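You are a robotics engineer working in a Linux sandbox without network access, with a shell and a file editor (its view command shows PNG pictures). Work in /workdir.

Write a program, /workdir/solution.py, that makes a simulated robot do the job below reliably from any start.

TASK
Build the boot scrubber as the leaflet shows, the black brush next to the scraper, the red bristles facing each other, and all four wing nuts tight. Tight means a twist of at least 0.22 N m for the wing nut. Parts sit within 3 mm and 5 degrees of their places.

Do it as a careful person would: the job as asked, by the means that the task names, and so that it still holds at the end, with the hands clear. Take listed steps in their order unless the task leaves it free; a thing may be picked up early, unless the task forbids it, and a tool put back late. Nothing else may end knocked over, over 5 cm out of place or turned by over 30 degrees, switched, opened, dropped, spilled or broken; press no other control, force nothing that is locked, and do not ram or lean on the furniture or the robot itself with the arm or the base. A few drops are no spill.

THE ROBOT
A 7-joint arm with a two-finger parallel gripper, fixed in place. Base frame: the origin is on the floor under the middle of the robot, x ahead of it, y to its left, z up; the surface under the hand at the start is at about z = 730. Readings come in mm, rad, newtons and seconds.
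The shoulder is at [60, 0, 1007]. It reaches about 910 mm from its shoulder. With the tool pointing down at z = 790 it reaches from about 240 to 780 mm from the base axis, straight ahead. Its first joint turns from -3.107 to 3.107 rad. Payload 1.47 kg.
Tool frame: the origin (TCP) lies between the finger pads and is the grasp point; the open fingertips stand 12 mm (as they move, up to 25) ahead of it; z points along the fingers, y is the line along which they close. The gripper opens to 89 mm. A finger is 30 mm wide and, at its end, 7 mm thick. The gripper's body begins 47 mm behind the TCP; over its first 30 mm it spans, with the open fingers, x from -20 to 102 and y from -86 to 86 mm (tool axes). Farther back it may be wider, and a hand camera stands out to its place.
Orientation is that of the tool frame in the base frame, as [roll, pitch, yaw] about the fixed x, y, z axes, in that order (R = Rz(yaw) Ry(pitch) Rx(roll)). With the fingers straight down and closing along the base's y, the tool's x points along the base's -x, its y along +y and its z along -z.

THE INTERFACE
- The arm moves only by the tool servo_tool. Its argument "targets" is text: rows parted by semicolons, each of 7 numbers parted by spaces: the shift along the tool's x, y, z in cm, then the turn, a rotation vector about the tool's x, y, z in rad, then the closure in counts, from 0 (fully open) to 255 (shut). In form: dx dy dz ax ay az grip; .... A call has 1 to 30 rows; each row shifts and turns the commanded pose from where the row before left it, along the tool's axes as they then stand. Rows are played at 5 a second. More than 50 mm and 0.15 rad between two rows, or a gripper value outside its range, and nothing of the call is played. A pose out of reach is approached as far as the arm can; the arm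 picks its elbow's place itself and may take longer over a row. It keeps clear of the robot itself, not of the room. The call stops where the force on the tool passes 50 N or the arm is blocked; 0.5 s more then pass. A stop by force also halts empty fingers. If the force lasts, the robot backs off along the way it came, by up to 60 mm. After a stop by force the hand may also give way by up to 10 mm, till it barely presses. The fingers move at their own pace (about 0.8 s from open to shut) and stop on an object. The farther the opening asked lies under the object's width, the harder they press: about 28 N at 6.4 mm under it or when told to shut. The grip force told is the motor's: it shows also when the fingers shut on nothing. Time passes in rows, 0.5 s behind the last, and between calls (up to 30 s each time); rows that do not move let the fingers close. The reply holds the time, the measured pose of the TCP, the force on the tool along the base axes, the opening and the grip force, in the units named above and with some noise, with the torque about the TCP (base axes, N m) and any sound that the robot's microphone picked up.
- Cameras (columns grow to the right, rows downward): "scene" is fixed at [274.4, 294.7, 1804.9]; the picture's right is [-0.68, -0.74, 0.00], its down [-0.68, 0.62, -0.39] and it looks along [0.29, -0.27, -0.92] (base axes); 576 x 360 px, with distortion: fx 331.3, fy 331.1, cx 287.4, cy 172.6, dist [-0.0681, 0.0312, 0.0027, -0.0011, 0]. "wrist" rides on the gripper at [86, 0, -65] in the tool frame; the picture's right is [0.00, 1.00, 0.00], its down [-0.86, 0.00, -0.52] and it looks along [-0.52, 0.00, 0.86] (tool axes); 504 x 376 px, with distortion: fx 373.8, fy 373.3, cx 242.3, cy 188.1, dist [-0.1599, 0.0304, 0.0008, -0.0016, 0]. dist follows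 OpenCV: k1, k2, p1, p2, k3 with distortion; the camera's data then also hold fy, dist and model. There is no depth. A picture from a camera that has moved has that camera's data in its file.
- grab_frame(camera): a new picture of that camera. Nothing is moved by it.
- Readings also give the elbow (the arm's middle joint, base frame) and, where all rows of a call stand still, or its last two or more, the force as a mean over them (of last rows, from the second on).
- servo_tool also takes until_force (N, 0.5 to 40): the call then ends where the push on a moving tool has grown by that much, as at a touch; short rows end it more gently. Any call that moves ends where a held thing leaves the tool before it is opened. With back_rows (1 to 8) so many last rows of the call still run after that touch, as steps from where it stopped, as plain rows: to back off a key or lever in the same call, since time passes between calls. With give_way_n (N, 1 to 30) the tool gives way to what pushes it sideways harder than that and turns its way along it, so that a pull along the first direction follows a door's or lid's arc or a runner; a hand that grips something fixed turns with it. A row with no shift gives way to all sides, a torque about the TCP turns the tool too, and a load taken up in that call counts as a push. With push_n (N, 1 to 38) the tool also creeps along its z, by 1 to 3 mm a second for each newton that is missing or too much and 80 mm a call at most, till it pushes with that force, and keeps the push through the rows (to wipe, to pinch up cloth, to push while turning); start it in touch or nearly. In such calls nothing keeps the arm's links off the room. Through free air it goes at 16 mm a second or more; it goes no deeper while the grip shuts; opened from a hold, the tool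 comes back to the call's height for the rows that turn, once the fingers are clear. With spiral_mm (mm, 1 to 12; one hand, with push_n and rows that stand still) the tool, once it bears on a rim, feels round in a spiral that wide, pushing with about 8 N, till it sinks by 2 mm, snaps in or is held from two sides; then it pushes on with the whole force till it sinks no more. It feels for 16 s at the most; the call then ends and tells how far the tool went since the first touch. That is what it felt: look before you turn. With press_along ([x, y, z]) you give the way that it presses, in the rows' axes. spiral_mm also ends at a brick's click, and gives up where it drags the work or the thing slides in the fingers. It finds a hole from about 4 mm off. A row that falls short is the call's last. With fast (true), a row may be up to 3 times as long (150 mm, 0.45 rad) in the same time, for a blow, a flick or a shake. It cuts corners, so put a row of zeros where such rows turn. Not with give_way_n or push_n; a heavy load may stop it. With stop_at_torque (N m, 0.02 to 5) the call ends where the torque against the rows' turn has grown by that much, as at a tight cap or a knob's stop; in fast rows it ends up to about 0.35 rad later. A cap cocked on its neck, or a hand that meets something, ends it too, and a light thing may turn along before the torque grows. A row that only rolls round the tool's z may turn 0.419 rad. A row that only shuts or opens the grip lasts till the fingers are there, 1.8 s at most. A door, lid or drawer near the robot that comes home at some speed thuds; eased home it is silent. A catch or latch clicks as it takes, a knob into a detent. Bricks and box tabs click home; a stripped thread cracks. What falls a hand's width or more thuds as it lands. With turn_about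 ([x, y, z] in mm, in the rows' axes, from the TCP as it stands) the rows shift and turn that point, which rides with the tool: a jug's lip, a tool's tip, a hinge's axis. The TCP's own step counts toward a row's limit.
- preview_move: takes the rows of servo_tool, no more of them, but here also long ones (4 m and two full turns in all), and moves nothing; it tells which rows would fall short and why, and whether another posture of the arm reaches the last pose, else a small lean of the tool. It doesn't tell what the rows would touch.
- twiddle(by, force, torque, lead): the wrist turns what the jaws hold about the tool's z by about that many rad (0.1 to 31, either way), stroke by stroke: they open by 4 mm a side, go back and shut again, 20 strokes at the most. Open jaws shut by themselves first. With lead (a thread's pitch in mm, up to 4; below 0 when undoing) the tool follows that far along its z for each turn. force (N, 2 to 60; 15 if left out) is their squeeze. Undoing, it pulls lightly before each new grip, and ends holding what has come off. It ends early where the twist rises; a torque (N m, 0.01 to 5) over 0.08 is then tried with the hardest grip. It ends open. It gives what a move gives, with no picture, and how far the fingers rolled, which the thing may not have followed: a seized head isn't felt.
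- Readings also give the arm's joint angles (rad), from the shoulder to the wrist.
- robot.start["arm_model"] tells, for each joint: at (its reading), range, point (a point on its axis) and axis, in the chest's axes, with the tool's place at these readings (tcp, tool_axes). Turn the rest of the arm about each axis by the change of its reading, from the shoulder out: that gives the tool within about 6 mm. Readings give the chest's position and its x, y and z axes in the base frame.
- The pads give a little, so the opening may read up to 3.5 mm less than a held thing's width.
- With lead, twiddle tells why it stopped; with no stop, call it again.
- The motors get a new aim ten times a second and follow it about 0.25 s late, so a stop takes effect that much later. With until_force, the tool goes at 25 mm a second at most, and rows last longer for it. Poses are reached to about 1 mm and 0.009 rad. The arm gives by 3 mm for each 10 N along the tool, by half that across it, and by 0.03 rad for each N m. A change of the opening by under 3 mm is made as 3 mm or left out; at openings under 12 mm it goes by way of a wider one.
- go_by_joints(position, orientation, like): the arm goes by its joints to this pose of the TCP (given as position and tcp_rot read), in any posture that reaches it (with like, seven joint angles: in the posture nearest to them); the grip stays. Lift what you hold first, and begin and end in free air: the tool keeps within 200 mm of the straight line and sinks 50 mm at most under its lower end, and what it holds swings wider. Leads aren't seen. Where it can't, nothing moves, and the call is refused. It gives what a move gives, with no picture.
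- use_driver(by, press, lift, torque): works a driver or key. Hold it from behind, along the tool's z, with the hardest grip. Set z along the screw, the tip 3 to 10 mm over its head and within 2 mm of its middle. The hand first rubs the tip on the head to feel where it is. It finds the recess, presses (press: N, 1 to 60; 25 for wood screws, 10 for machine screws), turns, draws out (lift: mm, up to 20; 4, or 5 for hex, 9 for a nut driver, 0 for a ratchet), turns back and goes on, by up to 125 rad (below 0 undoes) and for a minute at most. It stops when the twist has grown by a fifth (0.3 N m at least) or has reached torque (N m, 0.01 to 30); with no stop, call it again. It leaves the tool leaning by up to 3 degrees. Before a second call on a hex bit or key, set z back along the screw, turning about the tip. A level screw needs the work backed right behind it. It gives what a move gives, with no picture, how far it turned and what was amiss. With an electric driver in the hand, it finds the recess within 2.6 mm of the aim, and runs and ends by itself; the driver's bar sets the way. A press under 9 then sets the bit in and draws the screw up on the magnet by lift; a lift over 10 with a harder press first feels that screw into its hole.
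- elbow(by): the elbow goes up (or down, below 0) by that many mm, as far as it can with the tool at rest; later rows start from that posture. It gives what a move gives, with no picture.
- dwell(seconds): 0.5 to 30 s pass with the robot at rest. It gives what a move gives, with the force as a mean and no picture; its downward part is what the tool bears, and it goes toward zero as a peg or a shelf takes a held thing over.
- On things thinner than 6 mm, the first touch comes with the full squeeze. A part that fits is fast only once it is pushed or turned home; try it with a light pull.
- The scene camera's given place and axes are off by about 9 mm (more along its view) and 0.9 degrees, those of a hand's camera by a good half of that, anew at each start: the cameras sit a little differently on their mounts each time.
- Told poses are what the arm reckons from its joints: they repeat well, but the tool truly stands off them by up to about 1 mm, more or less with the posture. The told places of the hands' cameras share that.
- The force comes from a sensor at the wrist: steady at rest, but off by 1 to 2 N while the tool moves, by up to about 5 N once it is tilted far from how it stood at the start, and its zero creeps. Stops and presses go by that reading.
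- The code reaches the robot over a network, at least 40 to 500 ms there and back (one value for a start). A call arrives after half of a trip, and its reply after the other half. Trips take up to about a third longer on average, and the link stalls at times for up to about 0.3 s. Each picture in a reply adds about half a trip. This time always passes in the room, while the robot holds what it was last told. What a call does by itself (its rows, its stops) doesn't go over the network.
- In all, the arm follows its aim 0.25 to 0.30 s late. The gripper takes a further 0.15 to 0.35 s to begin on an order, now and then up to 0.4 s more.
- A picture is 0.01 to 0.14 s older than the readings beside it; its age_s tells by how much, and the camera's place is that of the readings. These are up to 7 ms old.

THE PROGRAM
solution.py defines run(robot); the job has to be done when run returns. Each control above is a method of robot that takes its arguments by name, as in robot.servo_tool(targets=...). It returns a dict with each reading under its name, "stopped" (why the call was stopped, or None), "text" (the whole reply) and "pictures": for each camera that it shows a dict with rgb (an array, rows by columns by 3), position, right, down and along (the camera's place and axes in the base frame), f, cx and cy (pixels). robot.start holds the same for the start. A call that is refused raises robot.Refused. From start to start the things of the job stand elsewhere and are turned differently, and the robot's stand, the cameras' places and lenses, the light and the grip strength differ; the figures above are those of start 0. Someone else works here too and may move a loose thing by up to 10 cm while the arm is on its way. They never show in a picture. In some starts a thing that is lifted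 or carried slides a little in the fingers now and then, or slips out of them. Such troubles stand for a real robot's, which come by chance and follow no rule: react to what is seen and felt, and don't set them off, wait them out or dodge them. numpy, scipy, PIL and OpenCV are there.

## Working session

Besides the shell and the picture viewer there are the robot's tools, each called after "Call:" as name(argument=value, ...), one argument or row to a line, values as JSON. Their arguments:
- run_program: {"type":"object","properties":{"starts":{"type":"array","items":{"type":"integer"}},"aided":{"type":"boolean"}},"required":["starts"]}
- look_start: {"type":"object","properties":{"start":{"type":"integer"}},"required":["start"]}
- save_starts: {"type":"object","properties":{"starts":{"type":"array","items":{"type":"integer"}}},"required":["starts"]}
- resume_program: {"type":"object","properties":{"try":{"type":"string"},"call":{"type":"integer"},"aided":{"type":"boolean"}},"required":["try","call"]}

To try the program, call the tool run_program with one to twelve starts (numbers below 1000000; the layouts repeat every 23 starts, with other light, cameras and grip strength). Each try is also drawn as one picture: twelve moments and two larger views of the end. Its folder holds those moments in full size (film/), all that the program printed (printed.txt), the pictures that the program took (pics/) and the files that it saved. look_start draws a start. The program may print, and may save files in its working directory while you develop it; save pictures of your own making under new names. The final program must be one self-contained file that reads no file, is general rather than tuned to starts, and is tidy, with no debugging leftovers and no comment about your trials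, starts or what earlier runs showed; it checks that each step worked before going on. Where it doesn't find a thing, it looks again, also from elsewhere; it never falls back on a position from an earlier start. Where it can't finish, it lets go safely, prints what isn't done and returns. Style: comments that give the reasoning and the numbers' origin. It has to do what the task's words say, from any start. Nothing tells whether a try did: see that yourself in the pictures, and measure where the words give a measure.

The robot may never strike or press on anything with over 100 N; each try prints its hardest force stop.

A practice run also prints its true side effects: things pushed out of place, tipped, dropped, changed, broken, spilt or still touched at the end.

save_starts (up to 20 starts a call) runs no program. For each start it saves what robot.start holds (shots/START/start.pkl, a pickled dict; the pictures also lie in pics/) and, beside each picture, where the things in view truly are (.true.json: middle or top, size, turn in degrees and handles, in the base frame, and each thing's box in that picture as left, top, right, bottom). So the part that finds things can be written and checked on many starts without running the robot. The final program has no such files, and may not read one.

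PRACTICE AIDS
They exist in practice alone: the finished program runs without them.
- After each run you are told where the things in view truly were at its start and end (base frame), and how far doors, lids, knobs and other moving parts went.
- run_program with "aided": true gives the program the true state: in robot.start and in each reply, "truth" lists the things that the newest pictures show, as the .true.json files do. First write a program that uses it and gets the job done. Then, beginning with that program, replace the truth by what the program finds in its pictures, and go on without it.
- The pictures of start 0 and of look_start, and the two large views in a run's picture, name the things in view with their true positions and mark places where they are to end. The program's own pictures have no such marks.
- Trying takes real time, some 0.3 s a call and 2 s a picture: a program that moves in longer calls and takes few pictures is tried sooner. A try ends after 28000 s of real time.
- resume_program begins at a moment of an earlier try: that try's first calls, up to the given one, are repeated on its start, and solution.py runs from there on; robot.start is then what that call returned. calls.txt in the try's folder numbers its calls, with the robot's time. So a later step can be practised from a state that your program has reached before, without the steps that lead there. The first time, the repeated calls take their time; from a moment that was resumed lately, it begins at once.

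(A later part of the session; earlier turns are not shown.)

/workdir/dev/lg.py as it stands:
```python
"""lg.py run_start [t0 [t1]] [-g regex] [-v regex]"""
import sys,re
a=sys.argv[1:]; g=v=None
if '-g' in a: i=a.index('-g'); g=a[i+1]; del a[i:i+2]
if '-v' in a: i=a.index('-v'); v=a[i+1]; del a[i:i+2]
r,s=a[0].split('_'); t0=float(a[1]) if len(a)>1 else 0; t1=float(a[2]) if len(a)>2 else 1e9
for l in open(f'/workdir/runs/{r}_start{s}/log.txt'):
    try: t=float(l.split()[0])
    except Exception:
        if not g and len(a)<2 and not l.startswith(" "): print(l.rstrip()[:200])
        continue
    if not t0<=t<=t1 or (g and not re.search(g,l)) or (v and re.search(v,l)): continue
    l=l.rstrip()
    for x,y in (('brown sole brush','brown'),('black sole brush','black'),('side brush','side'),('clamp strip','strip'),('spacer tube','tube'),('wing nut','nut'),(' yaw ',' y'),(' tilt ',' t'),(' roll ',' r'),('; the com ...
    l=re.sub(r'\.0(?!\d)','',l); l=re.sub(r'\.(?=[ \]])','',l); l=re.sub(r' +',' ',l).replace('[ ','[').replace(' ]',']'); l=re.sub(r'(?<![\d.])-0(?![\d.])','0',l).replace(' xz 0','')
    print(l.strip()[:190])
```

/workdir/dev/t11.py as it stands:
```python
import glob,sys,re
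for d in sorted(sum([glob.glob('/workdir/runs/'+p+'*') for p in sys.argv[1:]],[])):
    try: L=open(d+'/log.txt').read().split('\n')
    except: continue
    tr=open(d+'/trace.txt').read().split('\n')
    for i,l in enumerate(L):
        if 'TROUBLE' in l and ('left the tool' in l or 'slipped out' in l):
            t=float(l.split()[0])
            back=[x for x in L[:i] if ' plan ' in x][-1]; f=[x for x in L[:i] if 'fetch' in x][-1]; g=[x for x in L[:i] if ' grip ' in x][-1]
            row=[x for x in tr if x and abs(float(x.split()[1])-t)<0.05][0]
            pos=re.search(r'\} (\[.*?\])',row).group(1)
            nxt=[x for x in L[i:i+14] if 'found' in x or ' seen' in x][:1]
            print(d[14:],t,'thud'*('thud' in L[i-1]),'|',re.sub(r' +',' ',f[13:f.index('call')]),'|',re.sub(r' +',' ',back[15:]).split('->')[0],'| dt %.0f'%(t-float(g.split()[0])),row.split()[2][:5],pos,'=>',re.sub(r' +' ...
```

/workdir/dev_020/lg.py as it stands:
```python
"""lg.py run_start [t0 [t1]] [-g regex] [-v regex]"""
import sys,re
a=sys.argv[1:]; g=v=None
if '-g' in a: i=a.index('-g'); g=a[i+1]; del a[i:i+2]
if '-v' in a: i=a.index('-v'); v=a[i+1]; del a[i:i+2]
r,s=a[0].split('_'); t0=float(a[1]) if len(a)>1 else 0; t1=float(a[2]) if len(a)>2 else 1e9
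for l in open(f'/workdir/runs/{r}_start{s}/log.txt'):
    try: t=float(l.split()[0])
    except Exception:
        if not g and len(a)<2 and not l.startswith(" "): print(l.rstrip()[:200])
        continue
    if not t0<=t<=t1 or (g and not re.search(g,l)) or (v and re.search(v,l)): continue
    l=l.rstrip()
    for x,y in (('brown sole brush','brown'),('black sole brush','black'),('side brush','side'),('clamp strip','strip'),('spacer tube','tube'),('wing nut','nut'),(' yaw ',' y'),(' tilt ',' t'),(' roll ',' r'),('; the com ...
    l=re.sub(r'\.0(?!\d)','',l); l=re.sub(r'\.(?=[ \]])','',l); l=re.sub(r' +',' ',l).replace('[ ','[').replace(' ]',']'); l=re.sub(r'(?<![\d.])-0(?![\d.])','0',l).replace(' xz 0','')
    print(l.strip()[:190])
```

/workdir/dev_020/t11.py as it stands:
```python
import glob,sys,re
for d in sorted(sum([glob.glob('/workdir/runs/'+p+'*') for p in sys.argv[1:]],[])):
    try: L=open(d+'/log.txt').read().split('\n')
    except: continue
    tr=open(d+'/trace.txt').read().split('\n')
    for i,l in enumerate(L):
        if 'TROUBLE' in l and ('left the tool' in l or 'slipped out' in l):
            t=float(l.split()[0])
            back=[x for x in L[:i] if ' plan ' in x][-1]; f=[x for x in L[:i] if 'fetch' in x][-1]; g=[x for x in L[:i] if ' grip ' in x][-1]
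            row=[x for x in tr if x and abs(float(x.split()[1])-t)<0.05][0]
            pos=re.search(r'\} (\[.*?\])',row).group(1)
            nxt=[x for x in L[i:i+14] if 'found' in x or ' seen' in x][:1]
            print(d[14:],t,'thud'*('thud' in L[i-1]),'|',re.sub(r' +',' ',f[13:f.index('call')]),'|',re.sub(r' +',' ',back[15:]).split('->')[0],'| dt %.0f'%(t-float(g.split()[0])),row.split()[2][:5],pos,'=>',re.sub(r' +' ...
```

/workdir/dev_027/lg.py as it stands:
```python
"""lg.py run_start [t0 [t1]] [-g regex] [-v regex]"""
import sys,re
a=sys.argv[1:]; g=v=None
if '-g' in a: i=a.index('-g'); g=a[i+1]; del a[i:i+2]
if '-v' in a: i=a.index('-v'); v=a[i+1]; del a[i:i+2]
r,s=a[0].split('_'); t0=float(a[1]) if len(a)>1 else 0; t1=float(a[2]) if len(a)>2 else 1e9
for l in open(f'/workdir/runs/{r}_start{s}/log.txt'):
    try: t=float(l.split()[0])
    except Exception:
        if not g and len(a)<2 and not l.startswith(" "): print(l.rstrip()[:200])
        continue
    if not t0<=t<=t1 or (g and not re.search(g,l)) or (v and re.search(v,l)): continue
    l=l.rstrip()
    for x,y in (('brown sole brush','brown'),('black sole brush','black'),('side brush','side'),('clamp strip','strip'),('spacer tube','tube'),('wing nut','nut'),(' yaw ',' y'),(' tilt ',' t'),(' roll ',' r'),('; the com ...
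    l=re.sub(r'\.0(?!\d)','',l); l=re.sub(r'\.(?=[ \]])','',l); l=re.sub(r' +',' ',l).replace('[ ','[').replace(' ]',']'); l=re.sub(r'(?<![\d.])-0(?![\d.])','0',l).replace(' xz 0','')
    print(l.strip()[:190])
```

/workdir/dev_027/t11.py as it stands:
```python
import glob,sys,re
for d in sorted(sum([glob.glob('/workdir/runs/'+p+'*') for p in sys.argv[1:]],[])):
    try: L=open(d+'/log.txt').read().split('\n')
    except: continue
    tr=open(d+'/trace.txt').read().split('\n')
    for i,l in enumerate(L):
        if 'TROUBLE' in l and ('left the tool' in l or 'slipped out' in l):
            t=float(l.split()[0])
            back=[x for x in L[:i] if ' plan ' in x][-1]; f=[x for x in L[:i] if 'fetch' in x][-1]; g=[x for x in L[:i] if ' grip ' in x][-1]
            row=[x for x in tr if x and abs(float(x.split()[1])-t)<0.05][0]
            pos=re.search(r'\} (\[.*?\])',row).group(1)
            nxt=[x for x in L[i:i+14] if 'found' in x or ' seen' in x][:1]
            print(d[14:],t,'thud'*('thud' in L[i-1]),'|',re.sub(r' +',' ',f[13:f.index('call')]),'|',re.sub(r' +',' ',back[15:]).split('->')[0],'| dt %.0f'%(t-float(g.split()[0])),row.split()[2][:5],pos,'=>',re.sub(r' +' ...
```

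Call:
run_program(
  starts=[184,185,186,187,188,189,190,191,192,193,194,196],
  aided=true,
)

```text
start 184: the program ran to its end; ended at 1298 s after 589 calls; force stops 0; side effects: none; picture: runs/030_start184/film.png
truly, at the start (base frame, mm): black sole brush middle [802.0, -286.0, 760.0], turned 32.0 degrees; brown sole brush middle [706.0, -309.0, 760.0], turned -90.0 degrees; brown sole brush middle [634.0, -309.0, 760.0], turned -90.0 degrees; mud scraper middle [573.0, -309.0, 766.0], turned -90.0 degrees; side brush middle [698.0, 337.0, 758.0], turned -90.0 degrees; clamp strip middle [698.0, 163.0, 751.0], turned -90.0 degrees; side brush middle [698.0, 245.0, 758.0], turned -90.0 degrees; clamp strip middle [698.0, -181.0, 751.0], turned -90.0 degrees; spacer tube middle [552.0, 324.0, 759.0], turned -169.0 degrees; spacer tube middle [533.0, 290.0, 759.0], turned -90.0 degrees; spacer tube middle [524.0, 27.0, 759.0], turned -95.0 degrees; spacer tube middle [571.0, 246.0, 759.0], turned -4.0 degrees; wing nut middle [432.0, -208.0, 738.0], turned 16.0 degrees; wing nut middle [483.0, -239.0, 739.0], turned 168.0 degrees; wing nut middle [449.0, -323.0, 738.0], turned 27.0 degrees; wing nut middle [467.0, -380.0, 738.0], turned -81.0 degrees
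truly, at the end (base frame, mm): black sole brush middle [623.0, -8.0, 767.0], turned 90.0 degrees; brown sole brush middle [747.0, -9.0, 767.0], turned -90.0 degrees; brown sole brush middle [685.0, -9.0, 767.0], turned 90.0 degrees; mud scraper middle [575.0, -8.0, 773.0], turned -90.0 degrees; side brush middle [686.0, -87.0, 801.0], turned 90.0 degrees; clamp strip middle [686.0, 84.0, 819.0], turned -90.0 degrees; side brush middle [685.0, 69.0, 801.0], turned -90.0 degrees; clamp strip middle [686.0, -101.0, 819.0], turned -90.0 degrees; spacer tube middle [753.0, -100.0, 766.0], turned 154.0 degrees; spacer tube middle [617.0, -101.0, 766.0], turned -124.0 degrees; spacer tube middle [617.0, 83.0, 766.0], turned -63.0 degrees; spacer tube middle [752.0, 83.0, 766.0], turned -21.0 degrees; wing nut middle [617.0, -101.0, 831.0], turned 126.0 degrees; wing nut middle [617.0, 83.0, 831.0], turned 151.0 degrees; wing nut middle [753.0, -101.0, 831.0], turned 126.0 degrees; wing nut middle [753.0, 83.0, 831.0], turned 137.0 degrees
The boot scrubber is built, and its four wing nuts are tight.

start 185: the program ran to its end; ended at 1518 s after 720 calls; force stops 0; side effects: none; picture: runs/030_start185/film.png
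truly, at the start (base frame, mm): black sole brush middle [778.0, -359.0, 760.0], turned -90.0 degrees; brown sole brush middle [706.0, -359.0, 760.0], turned -90.0 degrees; brown sole brush middle [634.0, -359.0, 760.0], turned -90.0 degrees; mud scraper middle [573.0, -359.0, 766.0], turned -90.0 degrees; side brush middle [698.0, 288.0, 758.0], turned -90.0 degrees; clamp strip middle [698.0, 113.0, 751.0], turned -90.0 degrees; side brush middle [726.0, 206.0, 758.0], turned -90.0 degrees; clamp strip middle [698.0, -231.0, 751.0], turned -90.0 degrees; spacer tube middle [592.0, 359.0, 739.0], turned -7.0 degrees; spacer tube middle [459.0, 306.0, 739.0], turned -80.0 degrees; spacer tube middle [576.0, 223.0, 759.0], turned -116.0 degrees; spacer tube middle [465.0, 173.0, 748.0], turned -105.0 degrees; wing nut middle [477.0, -111.0, 738.0], turned -40.0 degrees; wing nut middle [445.0, -269.0, 738.0], turned -138.0 degrees; wing nut middle [454.0, -341.0, 738.0], turned 82.0 degrees; wing nut middle [500.0, -421.0, 749.0], turned -41.0 degrees
truly, at the end (base frame, mm): black sole brush middle [624.0, -59.0, 767.0], turned -90.0 degrees; brown sole brush middle [686.0, -59.0, 767.0], turned -90.0 degrees; brown sole brush middle [748.0, -58.0, 767.0], turned 90.0 degrees; mud scraper middle [575.0, -58.0, 773.0], turned -90.0 degrees; side brush middle [686.0, -137.0, 801.0], turned 90.0 degrees; clamp strip middle [686.0, 33.0, 819.0], turned -90.0 degrees; side brush middle [686.0, 20.0, 801.0], turned -90.0 degrees; clamp strip middle [686.0, -151.0, 819.0], turned -90.0 degrees; spacer tube middle [753.0, -151.0, 766.0], turned -107.0 degrees; spacer tube middle [617.0, -150.0, 766.0], turned -143.0 degrees; spacer tube middle [753.0, 33.0, 766.0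], turned -153.0 degrees; spacer tube middle [618.0, 33.0, 766.0], turned -136.0 degrees; wing nut middle [617.0, 33.0, 831.0], turned -40.0 degrees; wing nut middle [617.0, -151.0, 831.0], turned -55.0 degrees; wing nut middle [753.0, 33.0, 831.0], turned 140.0 degrees; wing nut middle [753.0, -151.0, 831.0], turned 110.0 degrees
The boot scrubber is built, and its four wing nuts are tight.

start 186: the program ran to its end; ended at 1364 s after 650 calls; force stops 0; side effects: none; picture: runs/030_start186/film.png
truly, at the start (base frame, mm): black sole brush middle [778.0, -259.0, 760.0], turned -90.0 degrees; brown sole brush middle [706.0, -259.0, 760.0], turned -90.0 degrees; brown sole brush middle [634.0, -259.0, 760.0], turned -90.0 degrees; mud scraper middle [573.0, -259.0, 766.0], turned -90.0 degrees; side brush middle [698.0, 388.0, 758.0], turned -90.0 degrees; clamp strip middle [698.0, 213.0, 751.0], turned -90.0 degrees; side brush middle [698.0, 296.0, 758.0], turned -90.0 degrees; clamp strip middle [698.0, -131.0, 751.0], turned -90.0 degrees; spacer tube middle [467.0, 333.0, 739.0], turned -95.0 degrees; spacer tube middle [591.0, 459.0, 739.0], turned 179.0 degrees; spacer tube middle [462.0, 293.0, 739.0], turned 94.0 degrees; spacer tube middle [544.0, 258.0, 759.0], turned 21.0 degrees; wing nut middle [525.0, -17.0, 749.0], turned -166.0 degrees; wing nut middle [438.0, -101.0, 738.0], turned -131.0 degrees; wing nut middle [499.0, -254.0, 749.0], turned 33.0 degrees; wing nut middle [503.0, -316.0, 749.0], turned -144.0 degrees
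truly, at the end (base frame, mm): black sole brush middle [623.0, 42.0, 767.0], turned 90.0 degrees; brown sole brush middle [747.0, 41.0, 767.0], turned 90.0 degrees; brown sole brush middle [685.0, 41.0, 767.0], turned -90.0 degrees; mud scraper middle [575.0, 41.0, 773.0], turned -90.0 degrees; side brush middle [686.0, -37.0, 801.0], turned 90.0 degrees; clamp strip middle [685.0, 134.0, 820.0], turned -90.0 degrees; side brush middle [684.0, 120.0, 801.0], turned -90.0 degrees; clamp strip middle [685.0, -51.0, 819.0], turned -90.0 degrees; spacer tube middle [617.0, -51.0, 766.0], turned 39.0 degrees; spacer tube middle [753.0, -51.0, 766.0], turned -159.0 degrees; spacer tube middle [752.0, 134.0, 766.0], turned 55.0 degrees; spacer tube middle [617.0, 133.0, 766.0], turned 0.0 degrees; wing nut middle [617.0, 133.0, 831.0], turned 178.0 degrees; wing nut middle [617.0, -51.0, 831.0], turned -43.0 degrees; wing nut middle [753.0, -51.0, 831.0], turned -40.0 degrees; wing nut middle [752.0, 133.0, 832.0], turned 104.0 degrees
The boot scrubber is built, and its four wing nuts are tight.

start 187: the program ran to its end; ended at 1312 s after 617 calls; force stops 0; side effects: none; picture: runs/030_start187/film.png
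truly, at the start (base frame, mm): black sole brush middle [778.0, -409.0, 760.0], turned -90.0 degrees; brown sole brush middle [706.0, -409.0, 760.0], turned -90.0 degrees; brown sole brush middle [634.0, -409.0, 760.0], turned -90.0 degrees; mud scraper middle [573.0, -409.0, 766.0], turned -90.0 degrees; side brush middle [698.0, 238.0, 758.0], turned -90.0 degrees; clamp strip middle [698.0, 63.0, 751.0], turned -90.0 degrees; side brush middle [698.0, 146.0, 758.0], turned -90.0 degrees; clamp strip middle [698.0, -281.0, 751.0], turned -90.0 degrees; spacer tube middle [499.0, 268.0, 759.0], turned 24.0 degrees; spacer tube middle [465.0, 236.0, 739.0], turned -97.0 degrees; spacer tube middle [444.0, 124.0, 748.0], turned 2.0 degrees; spacer tube middle [435.0, -45.0, 748.0], turned -12.0 degrees; wing nut middle [456.0, -370.0, 738.0], turned 111.0 degrees; wing nut middle [538.0, -385.0, 749.0], turned 65.0 degrees; wing nut middle [425.0, -422.0, 738.0], turned -27.0 degrees; wing nut middle [518.0, -468.0, 751.0], turned -90.0 degrees
truly, at the end (base frame, mm): black sole brush middle [623.0, -109.0, 767.0], turned -90.0 degrees; brown sole brush middle [747.0, -109.0, 767.0], turned -90.0 degrees; brown sole brush middle [685.0, -109.0, 767.0], turned 90.0 degrees; mud scraper middle [574.0, -109.0, 773.0], turned -90.0 degrees; side brush middle [685.0, -187.0, 801.0], turned 90.0 degrees; clamp strip middle [685.0, -17.0, 819.0], turned 90.0 degrees; side brush middle [686.0, -31.0, 801.0], turned -90.0 degrees; clamp strip middle [685.0, -202.0, 819.0], turned -90.0 degrees; spacer tube middle [753.0, -17.0, 766.0], turned -13.0 degrees; spacer tube middle [753.0, -201.0, 766.0], turned 149.0 degrees; spacer tube middle [617.0, -201.0, 766.0],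 turned -28.0 degrees; wing nut middle [617.0, -17.0, 831.0], turned 142.0 degrees; wing nut middle [753.0, -201.0, 831.0], turned 126.0 degrees; wing nut middle [753.0, -17.0, 831.0], turned 141.0 degrees; wing nut middle [617.0, -201.0, 831.0], turned -54.0 degrees; scrubber base middle [673.0, -109.0, 788.0], turned -90.0 degrees
The boot scrubber is built, and its four wing nuts are tight.

start 188: the program ran to its end; ended at 1386 s after 688 calls; force stops 0; side effects: none; picture: runs/030_start188/film.png
truly, at the start (base frame, mm): black sole brush middle [778.0, -409.0, 760.0], turned -90.0 degrees; brown sole brush middle [717.0, -386.0, 760.0], turned 96.0 degrees; brown sole brush middle [634.0, -409.0, 760.0], turned -90.0 degrees; mud scraper middle [573.0, -409.0, 766.0], turned -90.0 degrees; side brush middle [698.0, 237.0, 758.0], turned -90.0 degrees; clamp strip middle [698.0, 63.0, 751.0], turned -90.0 degrees; side brush middle [698.0, 145.0, 758.0], turned -90.0 degrees; clamp strip middle [698.0, -281.0, 751.0], turned -90.0 degrees; spacer tube middle [461.0, 194.0, 739.0], turned 85.0 degrees; spacer tube middle [553.0, 308.0, 739.0], turned -179.0 degrees; spacer tube middle [504.0, 14.0, 759.0], turned 167.0 degrees; spacer tube middle [454.0, 13.0, 748.0], turned 78.0 degrees; wing nut middle [460.0, -162.0, 738.0], turned 134.0 degrees; wing nut middle [498.0, -323.0, 749.0], turned 175.0 degrees; wing nut middle [488.0, -377.0, 741.0], turned 83.0 degrees; wing nut middle [496.0, -458.0, 749.0], turned 127.0 degrees
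truly, at the end (base frame, mm): black sole brush middle [623.0, -108.0, 767.0], turned -90.0 degrees; brown sole brush middle [747.0, -109.0, 767.0], turned 90.0 degrees; brown sole brush middle [685.0, -109.0, 767.0], turned 90.0 degrees; mud scraper middle [575.0, -109.0, 773.0], turned -90.0 degrees; side brush middle [686.0, -187.0, 801.0], turned 90.0 degrees; clamp strip middle [686.0, -17.0, 819.0], turned 90.0 degrees; side brush middle [686.0, -31.0, 801.0], turned -90.0 degrees; clamp strip middle [685.0, -202.0, 819.0], turned -90.0 degrees; spacer tube middle [617.0, -201.0, 766.0], turned 53.0 degrees; spacer tube middle [753.0, -200.0, 766.0], turned 17.0 degrees; spacer tube middle [753.0, -17.0, 766.0], turned 161.0 degrees; spacer tube middle [617.0, -17.0, 766.0], turned 71.0 degrees; wing nut middle [617.0, -17.0, 831.0], turned 139.0 degrees; wing nut middle [617.0, -201.0, 831.0], turned 123.0 degrees; wing nut middle [753.0, -17.0, 831.0], turned -43.0 degrees; wing nut middle [753.0, -201.0, 831.0], turned -55.0 degrees
The boot scrubber is built, and its four wing nuts are tight.

start 189: the program ran to its end; ended at 1290 s after 614 calls; force stops 0; side effects: none; picture: runs/030_start189/film.png
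truly, at the start (base frame, mm): black sole brush middle [789.0, -338.0, 760.0], turned -118.0 degrees; brown sole brush middle [706.0, -359.0, 760.0], turned -90.0 degrees; brown sole brush middle [634.0, -359.0, 760.0], turned -90.0 degrees; mud scraper middle [573.0, -359.0, 766.0], turned -90.0 degrees; side brush middle [698.0, 287.0, 758.0], turned -90.0 degrees; clamp strip middle [698.0, 113.0, 751.0], turned -90.0 degrees; side brush middle [698.0, 195.0, 758.0], turned -90.0 degrees; clamp strip middle [698.0, -231.0, 751.0], turned -90.0 degrees; spacer tube middle [578.0, 257.0, 759.0], turned 92.0 degrees; spacer tube middle [533.0, 240.0, 759.0], turned -90.0 degrees; spacer tube middle [434.0, 104.0, 748.0], turned 15.0 degrees; spacer tube middle [498.0, 7.0, 759.0], turned -155.0 degrees; wing nut middle [522.0, -134.0, 749.0], turned -180.0 degrees; wing nut middle [474.0, -234.0, 737.0], turned -117.0 degrees; wing nut middle [528.0, -377.0, 749.0], turned -121.0 degrees; wing nut middle [442.0, -401.0, 738.0], turned -67.0 degrees
truly, at the end (base frame, mm): black sole brush middle [624.0, -59.0, 767.0], turned -90.0 degrees; brown sole brush middle [748.0, -59.0, 767.0], turned -90.0 degrees; brown sole brush middle [686.0, -59.0, 767.0], turned -90.0 degrees; mud scraper middle [575.0, -59.0, 773.0], turned -90.0 degrees; side brush middle [686.0, -137.0, 801.0], turned 90.0 degrees; clamp strip middle [686.0, 33.0, 819.0], turned -90.0 degrees; side brush middle [686.0, 19.0, 801.0], turned -90.0 degrees; clamp strip middle [686.0, -152.0, 819.0], turned -90.0 degrees; spacer tube middle [753.0, -151.0, 766.0], turned 53.0 degrees; spacer tube middle [753.0, 33.0, 766.0], turned -115.0 degrees; spacer tube middle [618.0, 33.0, 766.0],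 turned 3.0 degrees; spacer tube middle [617.0, -150.0, 766.0], turned -172.0 degrees; wing nut middle [617.0, 33.0, 831.0], turned 138.0 degrees; wing nut middle [617.0, -151.0, 831.0], turned 126.0 degrees; wing nut middle [753.0, -151.0, 831.0], turned 123.0 degrees; wing nut middle [753.0, 33.0, 831.0], turned -43.0 degrees
The boot scrubber is built, and its four wing nuts are tight.

start 190: the program ran to its end; ended at 1200 s after 601 calls; force stops 0; side effects: none; picture: runs/030_start190/film.png
truly, at the start (base frame, mm): black sole brush middle [779.0, -393.0, 760.0], turned -87.0 degrees; brown sole brush middle [706.0, -359.0, 760.0], turned -90.0 degrees; brown sole brush middle [634.0, -359.0, 760.0], turned -90.0 degrees; mud scraper middle [573.0, -359.0, 766.0], turned -90.0 degrees; side brush middle [698.0, 287.0, 758.0], turned -90.0 degrees; clamp strip middle [698.0, 113.0, 751.0], turned -90.0 degrees; side brush middle [698.0, 195.0, 758.0], turned -90.0 degrees; clamp strip middle [698.0, -231.0, 751.0], turned -90.0 degrees; spacer tube middle [546.0, 257.0, 759.0], turned -147.0 degrees; spacer tube middle [466.0, 264.0, 739.0], turned 75.0 degrees; spacer tube middle [483.0, -14.0, 748.0], turned 45.0 degrees; spacer tube middle [456.0, 85.0, 748.0], turned 48.0 degrees; wing nut middle [472.0, -199.0, 738.0], turned -180.0 degrees; wing nut middle [458.0, -316.0, 738.0], turned 80.0 degrees; wing nut middle [466.0, -359.0, 738.0], turned 1.0 degrees; wing nut middle [518.0, -418.0, 751.0], turned -90.0 degrees
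truly, at the end (base frame, mm): black sole brush middle [623.0, -59.0, 767.0], turned -90.0 degrees; brown sole brush middle [747.0, -60.0, 767.0], turned -90.0 degrees; brown sole brush middle [685.0, -59.0, 767.0], turned -90.0 degrees; mud scraper middle [575.0, -59.0, 773.0], turned -90.0 degrees; side brush middle [685.0, -137.0, 801.0], turned 90.0 degrees; clamp strip middle [686.0, 32.0, 819.0], turned -90.0 degrees; side brush middle [686.0, 19.0, 801.0], turned -90.0 degrees; clamp strip middle [686.0, -151.0, 819.0], turned -90.0 degrees; spacer tube middle [753.0, 33.0, 766.0], turned -177.0 degrees; spacer tube middle [752.0, -151.0, 766.0], turned -58.0 degrees; spacer tube middle [617.0, -151.0, 766.0], turned 31.0 degrees; spacer tube middle [617.0, 33.0, 766.0], turned 30.0 degrees; wing nut middle [617.0, 33.0, 831.0], turned 137.0 degrees; wing nut middle [753.0, 33.0, 831.0], turned -41.0 degrees; wing nut middle [753.0, -151.0, 831.0], turned 128.0 degrees; wing nut middle [617.0, -151.0, 831.0], turned -53.0 degrees
The boot scrubber is built, and its four wing nuts are tight.

start 191: the program ran to its end; ended at 1292 s after 635 calls; force stops 0; side effects: none; picture: runs/030_start191/film.png
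truly, at the start (base frame, mm): black sole brush middle [820.0, -226.0, 759.0], turned 134.0 degrees; brown sole brush middle [706.0, -259.0, 760.0], turned -90.0 degrees; brown sole brush middle [634.0, -259.0, 760.0], turned -90.0 degrees; mud scraper middle [573.0, -259.0, 766.0], turned -90.0 degrees; side brush middle [698.0, 388.0, 758.0], turned -90.0 degrees; clamp strip middle [698.0, 213.0, 751.0], turned -90.0 degrees; side brush middle [698.0, 296.0, 758.0], turned -90.0 degrees; clamp strip middle [698.0, -131.0, 751.0], turned -90.0 degrees; spacer tube middle [562.0, 462.0, 739.0], turned 6.0 degrees; spacer tube middle [578.0, 337.0, 759.0], turned 58.0 degrees; spacer tube middle [443.0, 261.0, 748.0], turned 3.0 degrees; spacer tube middle [494.0, 324.0, 759.0], turned 109.0 degrees; wing nut middle [424.0, -123.0, 738.0], turned 158.0 degrees; wing nut middle [477.0, -143.0, 738.0], turned -100.0 degrees; wing nut middle [460.0, -233.0, 738.0], turned 150.0 degrees; wing nut middle [465.0, -293.0, 738.0], turned -154.0 degrees
truly, at the end (base frame, mm): black sole brush middle [624.0, 41.0, 767.0], turned -90.0 degrees; brown sole brush middle [747.0, 41.0, 767.0], turned 90.0 degrees; brown sole brush middle [686.0, 41.0, 767.0], turned -90.0 degrees; mud scraper middle [575.0, 41.0, 773.0], turned -90.0 degrees; side brush middle [686.0, -37.0, 801.0], turned 90.0 degrees; clamp strip middle [686.0, 133.0, 819.0], turned -90.0 degrees; side brush middle [685.0, 119.0, 801.0], turned -90.0 degrees; clamp strip middle [686.0, -51.0, 819.0], turned -90.0 degrees; spacer tube middle [753.0, 133.0, 766.0], turned -34.0 degrees; spacer tube middle [753.0, -51.0, 766.0], turned 42.0 degrees; spacer tube middle [617.0, 133.0, 766.0], turned -9.0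 degrees; spacer tube middle [618.0, -51.0, 766.0], turned 72.0 degrees; wing nut middle [617.0, -51.0, 831.0], turned 139.0 degrees; wing nut middle [753.0, -51.0, 831.0], turned 135.0 degrees; wing nut middle [617.0, 133.0, 831.0], turned -24.0 degrees; wing nut middle [753.0, 133.0, 831.0], turned -161.0 degrees
The boot scrubber is built, and its four wing nuts are tight.

start 192: the program ran to its end; ended at 1523 s after 775 calls; force stops 0; side effects: none; picture: runs/030_start192/film.png
truly, at the start (base frame, mm): black sole brush middle [831.0, -184.0, 755.0], turned -93.0 degrees; brown sole brush middle [706.0, -159.0, 760.0], turned -90.0 degrees; brown sole brush middle [634.0, -159.0, 760.0], turned -90.0 degrees; mud scraper middle [573.0, -159.0, 766.0], turned -90.0 degrees; side brush middle [698.0, 488.0, 758.0], turned -90.0 degrees; clamp strip middle [698.0, 313.0, 751.0], turned -90.0 degrees; side brush middle [659.0, 398.0, 758.0], turned -101.0 degrees; clamp strip middle [698.0, -31.0, 751.0], turned -90.0 degrees; spacer tube middle [574.0, 471.0, 759.0], turned 12.0 degrees; spacer tube middle [468.0, 500.0, 739.0], turned 100.0 degrees; spacer tube middle [466.0, 232.0, 739.0], turned 92.0 degrees; spacer tube middle [494.0, 300.0, 759.0], turned 146.0 degrees; wing nut middle [473.0, 3.0, 738.0], turned 120.0 degrees; wing nut middle [544.0, -48.0, 749.0], turned -20.0 degrees; wing nut middle [484.0, -165.0, 740.0], turned -81.0 degrees; wing nut middle [475.0, -212.0, 738.0], turned -14.0 degrees
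truly, at the end (base frame, mm): black sole brush middle [623.0, 141.0, 767.0], turned -90.0 degrees; brown sole brush middle [747.0, 141.0, 767.0], turned 90.0 degrees; brown sole brush middle [685.0, 141.0, 767.0], turned 90.0 degrees; mud scraper middle [575.0, 142.0, 773.0], turned -90.0 degrees; side brush middle [686.0, 63.0, 801.0], turned 90.0 degrees; clamp strip middle [685.0, 233.0, 819.0], turned -90.0 degrees; side brush middle [686.0, 219.0, 801.0], turned -90.0 degrees; clamp strip middle [685.0, 49.0, 819.0], turned -90.0 degrees; spacer tube middle [617.0, 49.0, 766.0], turned -65.0 degrees; spacer tube middle [753.0, 49.0, 766.0], turned -77.0 degrees; spacer tube middle [753.0, 233.0, 766.0], turned -160.0 degrees; spacer tube middle [617.0, 233.0, 766.0], turned 138.0 degrees; wing nut middle [617.0, 49.0, 831.0], turned -43.0 degrees; wing nut middle [753.0, 233.0, 831.0], turned 126.0 degrees; wing nut middle [617.0, 233.0, 831.0], turned -7.0 degrees; wing nut middle [753.0, 49.0, 831.0], turned 137.0 degrees
The boot scrubber is built, and its four wing nuts are tight.

start 193: the program ran to its end; ended at 1215 s after 608 calls; force stops 0; side effects: none; picture: runs/030_start193/film.png
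truly, at the start (base frame, mm): black sole brush middle [799.0, -347.0, 760.0], turned 53.0 degrees; brown sole brush middle [706.0, -309.0, 760.0], turned -90.0 degrees; brown sole brush middle [634.0, -309.0, 760.0], turned -90.0 degrees; mud scraper middle [573.0, -309.0, 766.0], turned -90.0 degrees; side brush middle [698.0, 338.0, 758.0], turned -90.0 degrees; clamp strip middle [698.0, 163.0, 751.0], turned -90.0 degrees; side brush middle [698.0, 246.0, 758.0], turned -90.0 degrees; clamp strip middle [698.0, -181.0, 751.0], turned -90.0 degrees; spacer tube middle [511.0, 332.0, 759.0], turned 81.0 degrees; spacer tube middle [573.0, 410.0, 739.0], turned 169.0 degrees; spacer tube middle [460.0, 258.0, 748.0], turned -136.0 degrees; spacer tube middle [459.0, 127.0, 748.0], turned -85.0 degrees; wing nut middle [434.0, -181.0, 738.0], turned -173.0 degrees; wing nut middle [470.0, -266.0, 738.0], turned 124.0 degrees; wing nut middle [433.0, -337.0, 738.0], turned -35.0 degrees; wing nut middle [518.0, -368.0, 751.0], turned -90.0 degrees
truly, at the end (base frame, mm): black sole brush middle [623.0, -8.0, 767.0], turned 90.0 degrees; brown sole brush middle [748.0, -8.0, 767.0], turned -90.0 degrees; brown sole brush middle [685.0, -8.0, 767.0], turned -90.0 degrees; mud scraper middle [575.0, -8.0, 773.0], turned -90.0 degrees; side brush middle [686.0, -87.0, 801.0], turned 90.0 degrees; clamp strip middle [686.0, 83.0, 819.0], turned -90.0 degrees; side brush middle [686.0, 69.0, 801.0], turned -90.0 degrees; clamp strip middle [686.0, -100.0, 819.0], turned -90.0 degrees; spacer tube middle [752.0, -101.0, 766.0], turned 148.0 degrees; spacer tube middle [617.0, -100.0, 766.0], turned -174.0 degrees; wing nut middle [617.0, 83.0, 831.0], turned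 -26.0 degrees; wing nut middle [753.0, -101.0, 831.0], turned 124.0 degrees; wing nut middle [753.0, 83.0, 831.0], turned -40.0 degrees; wing nut middle [617.0, -101.0, 831.0], turned -55.0 degrees; scrubber base middle [673.0, -9.0, 788.0], turned -90.0 degrees; boot scrubber job board middle [653.0, -9.0, 742.0], turned -90.0 degrees
The boot scrubber is built, and its four wing nuts are tight.

start 194: the program ran to its end; ended at 1240 s after 633 calls; force stops 0; side effects: none; picture: runs/030_start194/film.png
truly, at the start (base frame, mm): black sole brush middle [790.0, -349.0, 760.0], turned 64.0 degrees; brown sole brush middle [706.0, -359.0, 760.0], turned -90.0 degrees; brown sole brush middle [634.0, -359.0, 760.0], turned -90.0 degrees; mud scraper middle [573.0, -359.0, 766.0], turned -90.0 degrees; side brush middle [718.0, 304.0, 758.0], turned 90.0 degrees; clamp strip middle [698.0, 113.0, 751.0], turned -90.0 degrees; side brush middle [698.0, 196.0, 758.0], turned -90.0 degrees; clamp strip middle [698.0, -231.0, 751.0], turned -90.0 degrees; spacer tube middle [503.0, 284.0, 759.0], turned 157.0 degrees; spacer tube middle [550.0, 249.0, 759.0], turned 173.0 degrees; spacer tube middle [457.0, -23.0, 748.0], turned 108.0 degrees; spacer tube middle [429.0, 181.0, 748.0], turned 152.0 degrees; wing nut middle [508.0, -166.0, 749.0], turned 17.0 degrees; wing nut middle [449.0, -267.0, 738.0], turned 115.0 degrees; wing nut middle [509.0, -322.0, 749.0], turned -140.0 degrees; wing nut middle [430.0, -387.0, 738.0], turned 5.0 degrees
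truly, at the end (base frame, mm): black sole brush middle [623.0, -58.0, 767.0], turned 90.0 degrees; brown sole brush middle [747.0, -58.0, 767.0], turned -90.0 degrees; brown sole brush middle [685.0, -58.0, 767.0], turned 90.0 degrees; mud scraper middle [575.0, -58.0, 773.0], turned -90.0 degrees; side brush middle [686.0, -136.0, 801.0], turned 90.0 degrees; clamp strip middle [685.0, 35.0, 819.0], turned -90.0 degrees; side brush middle [685.0, 20.0, 801.0], turned -90.0 degrees; clamp strip middle [686.0, -151.0, 819.0], turned 90.0 degrees; spacer tube middle [617.0, -150.0, 766.0], turned 112.0 degrees; spacer tube middle [752.0, 33.0, 766.0], turned 143.0 degrees; spacer tube middle [753.0, -150.0, 766.0], turned 101.0 degrees; spacer tube middle [616.0, 34.0, 766.0], turned 127.0 degrees; wing nut middle [617.0, 34.0, 831.0], turned 145.0 degrees; wing nut middle [617.0, -150.0, 831.0], turned 123.0 degrees; wing nut middle [753.0, -150.0, 831.0], turned -54.0 degrees; wing nut middle [753.0, 34.0, 831.0], turned -42.0 degrees
The boot scrubber is built, and its four wing nuts are tight.

start 196: the program ran to its end; ended at 1275 s after 583 calls; force stops 0; side effects: none; picture: runs/030_start196/film.png
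truly, at the start (base frame, mm): black sole brush middle [812.0, -343.0, 760.0], turned -89.0 degrees; brown sole brush middle [706.0, -359.0, 760.0], turned -90.0 degrees; brown sole brush middle [634.0, -359.0, 760.0], turned -90.0 degrees; mud scraper middle [573.0, -359.0, 766.0], turned -90.0 degrees; side brush middle [707.0, 313.0, 758.0], turned -97.0 degrees; clamp strip middle [698.0, 113.0, 751.0], turned -90.0 degrees; side brush middle [698.0, 196.0, 758.0], turned -90.0 degrees; clamp strip middle [698.0, -231.0, 751.0], turned -90.0 degrees; spacer tube middle [565.0, 287.0, 759.0], turned 103.0 degrees; spacer tube middle [557.0, 355.0, 739.0], turned 10.0 degrees; spacer tube middle [530.0, 54.0, 759.0], turned -34.0 degrees; spacer tube middle [512.0, -8.0, 759.0], turned -122.0 degrees; wing nut middle [507.0, -137.0, 749.0], turned 141.0 degrees; wing nut middle [444.0, -218.0, 738.0], turned 61.0 degrees; wing nut middle [518.0, -350.0, 751.0], turned -90.0 degrees; wing nut middle [482.0, -396.0, 739.0], turned -173.0 degrees
truly, at the end (base frame, mm): black sole brush middle [623.0, -58.0, 767.0], turned -90.0 degrees; brown sole brush middle [747.0, -58.0, 767.0], turned -90.0 degrees; brown sole brush middle [685.0, -58.0, 767.0], turned -90.0 degrees; mud scraper middle [575.0, -58.0, 773.0], turned -90.0 degrees; side brush middle [686.0, -137.0, 801.0], turned 90.0 degrees; clamp strip middle [686.0, 33.0, 819.0], turned -90.0 degrees; side brush middle [686.0, 19.0, 801.0], turned -90.0 degrees; clamp strip middle [686.0, -151.0, 819.0], turned -90.0 degrees; spacer tube middle [617.0, -151.0, 766.0], turned 49.0 degrees; spacer tube middle [753.0, -150.0, 766.0], turned -111.0 degrees; wing nut middle [753.0, 33.0, 831.0], turned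 -40.0 degrees; wing nut middle [617.0, 33.0, 831.0], turned 139.0 degrees; wing nut middle [617.0, -151.0, 831.0], turned -59.0 degrees; wing nut middle [753.0, -151.0, 831.0], turned 123.0 degrees; scrubber base middle [673.0, -59.0, 788.0], turned -90.0 degrees; boot scrubber job board middle [653.0, -59.0, 742.0], turned -90.0 degrees
The boot scrubber is built, and its four wing nuts are tight.
```

```bash
cd /workdir/dev; for r in ../runs/030_start*; do n=$(basename $r | sed 's/_start/_/'); python3 lg.py $n | awk -v n=$n '/fetch /{f=$3} /TROUBLE|SOUND|NOT TIGHT|DOUBT|base has moved|shove|refused|too high/{print n, f, $0}' | cut -c1-150; done; python3 t11.py 030 | cut -c1-200
```

```text
030_184 tube 350.7 TROUBLE it is not where it was
030_184 nut 706.1 in hand 58 DOUBT [0 0 0] [98 0.05 0.22] w 14.8 nut [450.3 -171 870] y-114 t85 xz 20 | [456 -170 871] y116 t99
030_184 nut 1080.4 swing refused [438.1 -277.1 971.4] y29 t75 r0 [-0.77 0.26 0 1.71 0 1.17 2.22] [-1.14 0.12 0 2.29 1.35 1.42 -2.4]
030_185 brown 50.5 TROUBLE it is not where it was
030_185 brown 58.5 TROUBLE the hand cannot get at it
030_185 brown 121 TROUBLE it is not where it was
030_185 brown 130.8 TROUBLE the hand cannot get at it
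030_185 brown 155.2 TROUBLE the hand cannot get at it
030_185 brown 176.8 TROUBLE the hand cannot get at it
030_185 brown 215.8 in hand 30 DOUBT [0 0 0] [96 0.29 0.62] w 40.8 brown [375.4 -158.7 880.6] y-31 t0 | [372 -159 884] y150 t2
030_185 black 304.6 TROUBLE the place is out of reach
030_185 nut 735.2 in hand 85 DOUBT [0 0 0] [96 0.27 0.36] w 12 nut [449.5 -38.1 869.1] y80 t89 xz 17 | [452 -36 869] y51 t90
030_185 nut 944.8 TROUBLE it is not where it was
030_185 nut 1258.5 swing refused [438.3 -304.7 971] y29 t76 r0 [-0.73 0.5 -0.07 1.36 0.04 1.28 1.49] [-1.17 0.19 0 2.21 1.34 1.44 -2.4]
030_185 nut 1258.5 SOUND ['heard: thud']
030_185 nut 1261.1 TROUBLE a move was stopped (the held thing left the tool)
030_185 nut 1267.8 TROUBLE the hand cannot get at it
030_185 nut 1276.9 shove y180 t0 r0 [527.7 -281.2 767.6] [-89 0 0]
030_185 nut 1314.6 TROUBLE the fingers closed to 0 mm
030_186 black 118.9 TROUBLE it is not where it was
030_186 scraper 170.7 in hand 21 DOUBT [0 0 0] [130 0.45 0.46] w 4.1 scraper [575.4 40.5 885.6] y90 t0 | [575 41 887] y-90 t0
030_186 tube 232.1 shove y180 t0 r0 [502.6 291.7 766.9] [-54 0 0]
030_186 nut 765.2 in hand 67 DOUBT [0 0 0] [78 0.26 0.42] w 15.5 nut [449 -19.8 869.2] y94 t90 xz 17 | [453 -20 871] y120 t85
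030_187 nut 719.1 TROUBLE it is not where it was
030_187 nut 901.9 swing refused [437.3 -293.9 971.3] y23 t75 r0 [-0.88 0.32 0 1.64 0 1.19 1.17] [-1.15 0.1 0 2.32 1.42 1.36 -2.4]
030_188 nut 573.1 TROUBLE it is not where it was
030_188 nut 588.4 SOUND ['heard: thud']
030_188 nut 592.1 TROUBLE a move was stopped (the held thing left the tool)
030_188 nut 831.5 TROUBLE it is not where it was
030_188 nut 1195.1 TROUBLE the fingers closed to 0 mm
030_189 black 145.2 in hand 18 DOUBT [0 0 0] [] w 34 black [374.3 -240.9 879.9] y142 t0 | [374 -241 875] y-38 t12
030_189 nut 705.8 in hand 61 DOUBT [0 0 0] [108 0.41 0.45] w 15.2 nut [448.9 -100.4 869] y80 t91 xz 17 | [453 -98 870] y51 t94
030_189 nut 892.7 swing refused [436.7 -286 971] y23 t75 r0 [-0.8 0.26 -0.04 1.71 0.01 1.17 1.9] [-1.14 0.07 0 2.34 1.41 1.35 -2.4]
030_189 nut 919.1 TROUBLE it is not where it was
030_189 nut 1081.8 swing refused [529.4 -269.6 970.7] y84 t72 r10 [-0.58 0.4 -0.12 1.52 0.05 1.22 2.79] [-0.97 0.47 0 1.8 1.21 1.59 -2.48]
030_190 nut 607.1 in hand 55 DOUBT [0 0 0] [102 0.42 0.42] w 14.7 nut [445.9 -140 869] y80 t91 xz -17 | [452 -143 870] y111 t92
030_190 nut 790 in hand 64 DOUBT [0 0 0] [124 0.28 0.41] w 18.9 nut [446 -219.6 869.2] y61 t91 xz -1 | [451 -218 869] y72 t91
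030_190 nut 981.9 in hand 74 DOUBT [0 0 0] [124 0.35 0.45] w 18.9 nut [446.1 -259.2 869.5] y61 t90 | [449 -261 870] y49 t91
030_191 black 161.6 in hand 20 DOUBT [0 0 0] [72 0.47 0.53] w 40 black [624.6 40.8 879.9] y-90 t0 | [623 41 879] y-90 t0
030_191 nut 683.6 swing refused [533.5 -131.5 970.8] y105 t72 r10 [-0.46 -0.14 0.12 2.19 0.02 1.09 2.79] [-0.75 0.42 0 1.87 1.11 1.69 -2.55]
030_191 nut 1049.9 in hand 74 DOUBT [0 0 0] [124 0.38 0.54] w 19.3 nut [449.3 -199 868.7] y66 t88 | [451 -198 869] y76 t91
030_191 nut 1115.6 in hand 81 DOUBT [0 0 0] [40 0.4 0.49] w 3.6 nut [747.3 131.6 870.6] y60 t0 | [746 132 871] y-120 t0
030_192 black 133 shove y-2 t40 r0 [777.8 -223 771.5] [88.9 -3.9 0]
030_192 tube 336.2 swing refused [437.5 179.6 965.5] y-58 t70 r0 [0.53 -0.22 0.05 2.37 -0.25 0.71 -2.43] [0.98 0.17 0 2.17 -1.03 1.61 2.43]
030_192 tube 336.2 SOUND ['heard: thud']
030_192 tube 337.9 TROUBLE a move was stopped (the held thing left the tool)
030_192 tube 355.7 swing refused [428.8 345.9 966.2] y-10 t70 r0 [0.89 0.4 0.09 1.6 -0.35 0.93 -2.17] [1.14 0.06 0 2.33 -1.51 1.14 2.33]
030_192 tube 436.3 swing refused [435.5 138 965.9] y-50 t70 r0 [0.37 -0.15 0.04 2.29 -0.28 0.73 -2.37] [0.93 -0.02 0 2.41 -1.16 1.47 2.41]
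030_192 strip 605.5 TROUBLE the hand cannot get at it
030_192 nut 839.6 TROUBLE a move was stopped (row 3: the held thing left the tool)
030_192 nut 861.6 in hand 76 DOUBT [0 0 0] [110 0.42 0.44] w 14.8 nut [448 -97.3 868.5] y85 t119 | [448 -99 869] y69 t101
030_192 nut 1030.7 shove y135 t0 r0 [510.4 -189.4 767.4] [-27.6 27.6 0]
030_192 nut 1067.7 SOUND ['heard: thud']
030_192 nut 1069.5 TROUBLE a move was stopped (row 5: the held thing left the tool)
030_192 nut 1097.3 swing refused [528.5 -65.4 971.3] y-3 t72 r-10 [-0.34 -0.13 -0.02 2.19 0 1.08 2.38] [-0.52 -0.13 0 2.58 1.78 1.08 -2.27]
030_192 nut 1118.7 TROUBLE it is not where it was
030_192 nut 1127 TROUBLE it is not where it was
030_192 nut 1274.8 SOUND ['heard: thud']
030_192 nut 1276.5 TROUBLE a move was stopped (the held thing left the tool)
030_193 black 121.5 in hand 17 DOUBT [0 0 0] [] w 33.8 black [404.3 -87.6 881.6] y173 t0 | [403 -89 878] y173 t11
030_193 tube 341.2 in hand 40 DOUBT [0 0 0] [68 0.49 0.5] w 19.4 tube [754.1 -101.1 879.9] y-45 t0 | [753 -102 878] y141 t180
030_193 nut 640.8 TROUBLE it is not where it was
030_193 nut 995.7 swing refused [438.1 -235.3 971.9] y34 t75 r0 [-0.7 0.12 -0.07 1.9 0.01 1.12 1.42] [-1.09 0.08 0 2.34 1.31 1.46 -2.42]
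030_193 nut 1020.3 TROUBLE it is not where it was
030_194 black 124.7 in hand 17 DOUBT [0 0 0] [] w 34.7 black [402.5 -159.1 879.1] y144 t0 | [403 -158 874] y144 t9
030_194 strip 502.6 TROUBLE a move was stopped (row 4: the held thing left the tool)
030_194 nut 710.2 swing refused [524.6 -226.2 962.8] y29 t76 r0 [-0.35 0.04 -0.01 2 0 1.1 0.9] [-0.87 0.14 0 2.3 1.58 1.24 -2.42]
030_194 nut 869.4 swing refused [436.7 -286.9 969.5] y34 t76 r0 [-0.79 0.25 -0.04 1.73 0.01 1.16 0.66] [-1.16 0.22 0 2.17 1.26 1.52 -2.4]
030_194 nut 1043.7 in hand 71 DOUBT [0 0 0] [] w 15.3 nut [447.3 -218.6 952.6] y157 t15 xz 4 | [441 -224 955] y-114 t5
030_196 black 140 in hand 17 DOUBT [0 0 0] [] w 34 black [373.7 -320.5 880.5] y132 t0 | [374 -320 877] y-49 t11
030_196 tube 347.2 in hand 37 DOUBT [0 0 0] [50 0.4 0.68] w 18.4 tube [447.7 238.9 924.5] y-133 t180 | [448 240 923] y-62 t0
030_196 nut 871.8 TROUBLE it is not where it was
030_196 nut 1035.1 in hand 70 DOUBT [0 0 0] [116 0.1 0.16] w 15.2 nut [448.7 -280.1 869.6] y-134 t88 xz 20 | [454 -280 869] y75 t93
030_start185 1261.1 thud | wing nut [ 504.2 -423.2 749.3] yaw 139 tilt 89 xz 18  | stage yaw -132 tilt 0 roll 0 w 37.99 49.99 cost 30.0 grounded  | dt 5 go_by [459.0, -363.0, 931.9] =>  found wing nut
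030_start188 592.1 thud | wing nut [ 433.3 -120.4 738.3] yaw 44 tilt 93 xz 17  | stage yaw -46 tilt 0 roll 0 w 37.75 49.75 cost 30.0 grounded  | dt 6 go_by [418.3, -87.0, 935.1] =>  seen 62 wing nut [
030_start192 337.9 thud | spacer tube [465.3 232.8 740.1] yaw 91 tilt 90 xz 4  | stage yaw -178 tilt -20 roll 0 w 20 38 cost 2  | dt 4 go_by [443.8, 227.5, 950.5] =>  seen 36 spacer tube [467.6 501.8 
030_start192 839.6  | wing nut [ 484.5 -163.4 740.4] yaw 100 tilt 154 xz -0  | stage yaw 180 tilt 0 roll 0 w 39.6 51.6 cost 75.0 grounded  | dt 1 servo [471.3, -164.0, 800.6] =>  seen 74 wing nut [ 47
030_start192 1069.5 thud | wing nut [544.6 -46.9 749.8] yaw 160 tilt 88 xz 17  | stage yaw -110 tilt 0 roll 0 w 37.82 49.82 cost 30.0 grounded  | dt 6 servo [391.8, -26.2, 837.2] =>  seen 89 wing nut 
030_start192 1276.5 thud | wing nut [413.1 138.9 740.5] yaw 102 tilt 0 xz -0  | final yaw 102 tilt 9 roll -0 w 3 18 cost 18  | dt 3 go_by [590.1, 189.1, 935.7] =>  found wing nut [503.2 186.8 752.1] y
030_start194 502.6  | clamp strip [ 698. -231.6 750.6] yaw -0 tilt 0 xz 0  | final yaw -0 tilt -0 roll -8 w 28 46 cost 32.0  | dt 2 servo [694.3, -231.9, 877.5] =>  found clamp strip [ 696.5 -229.7 75
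```

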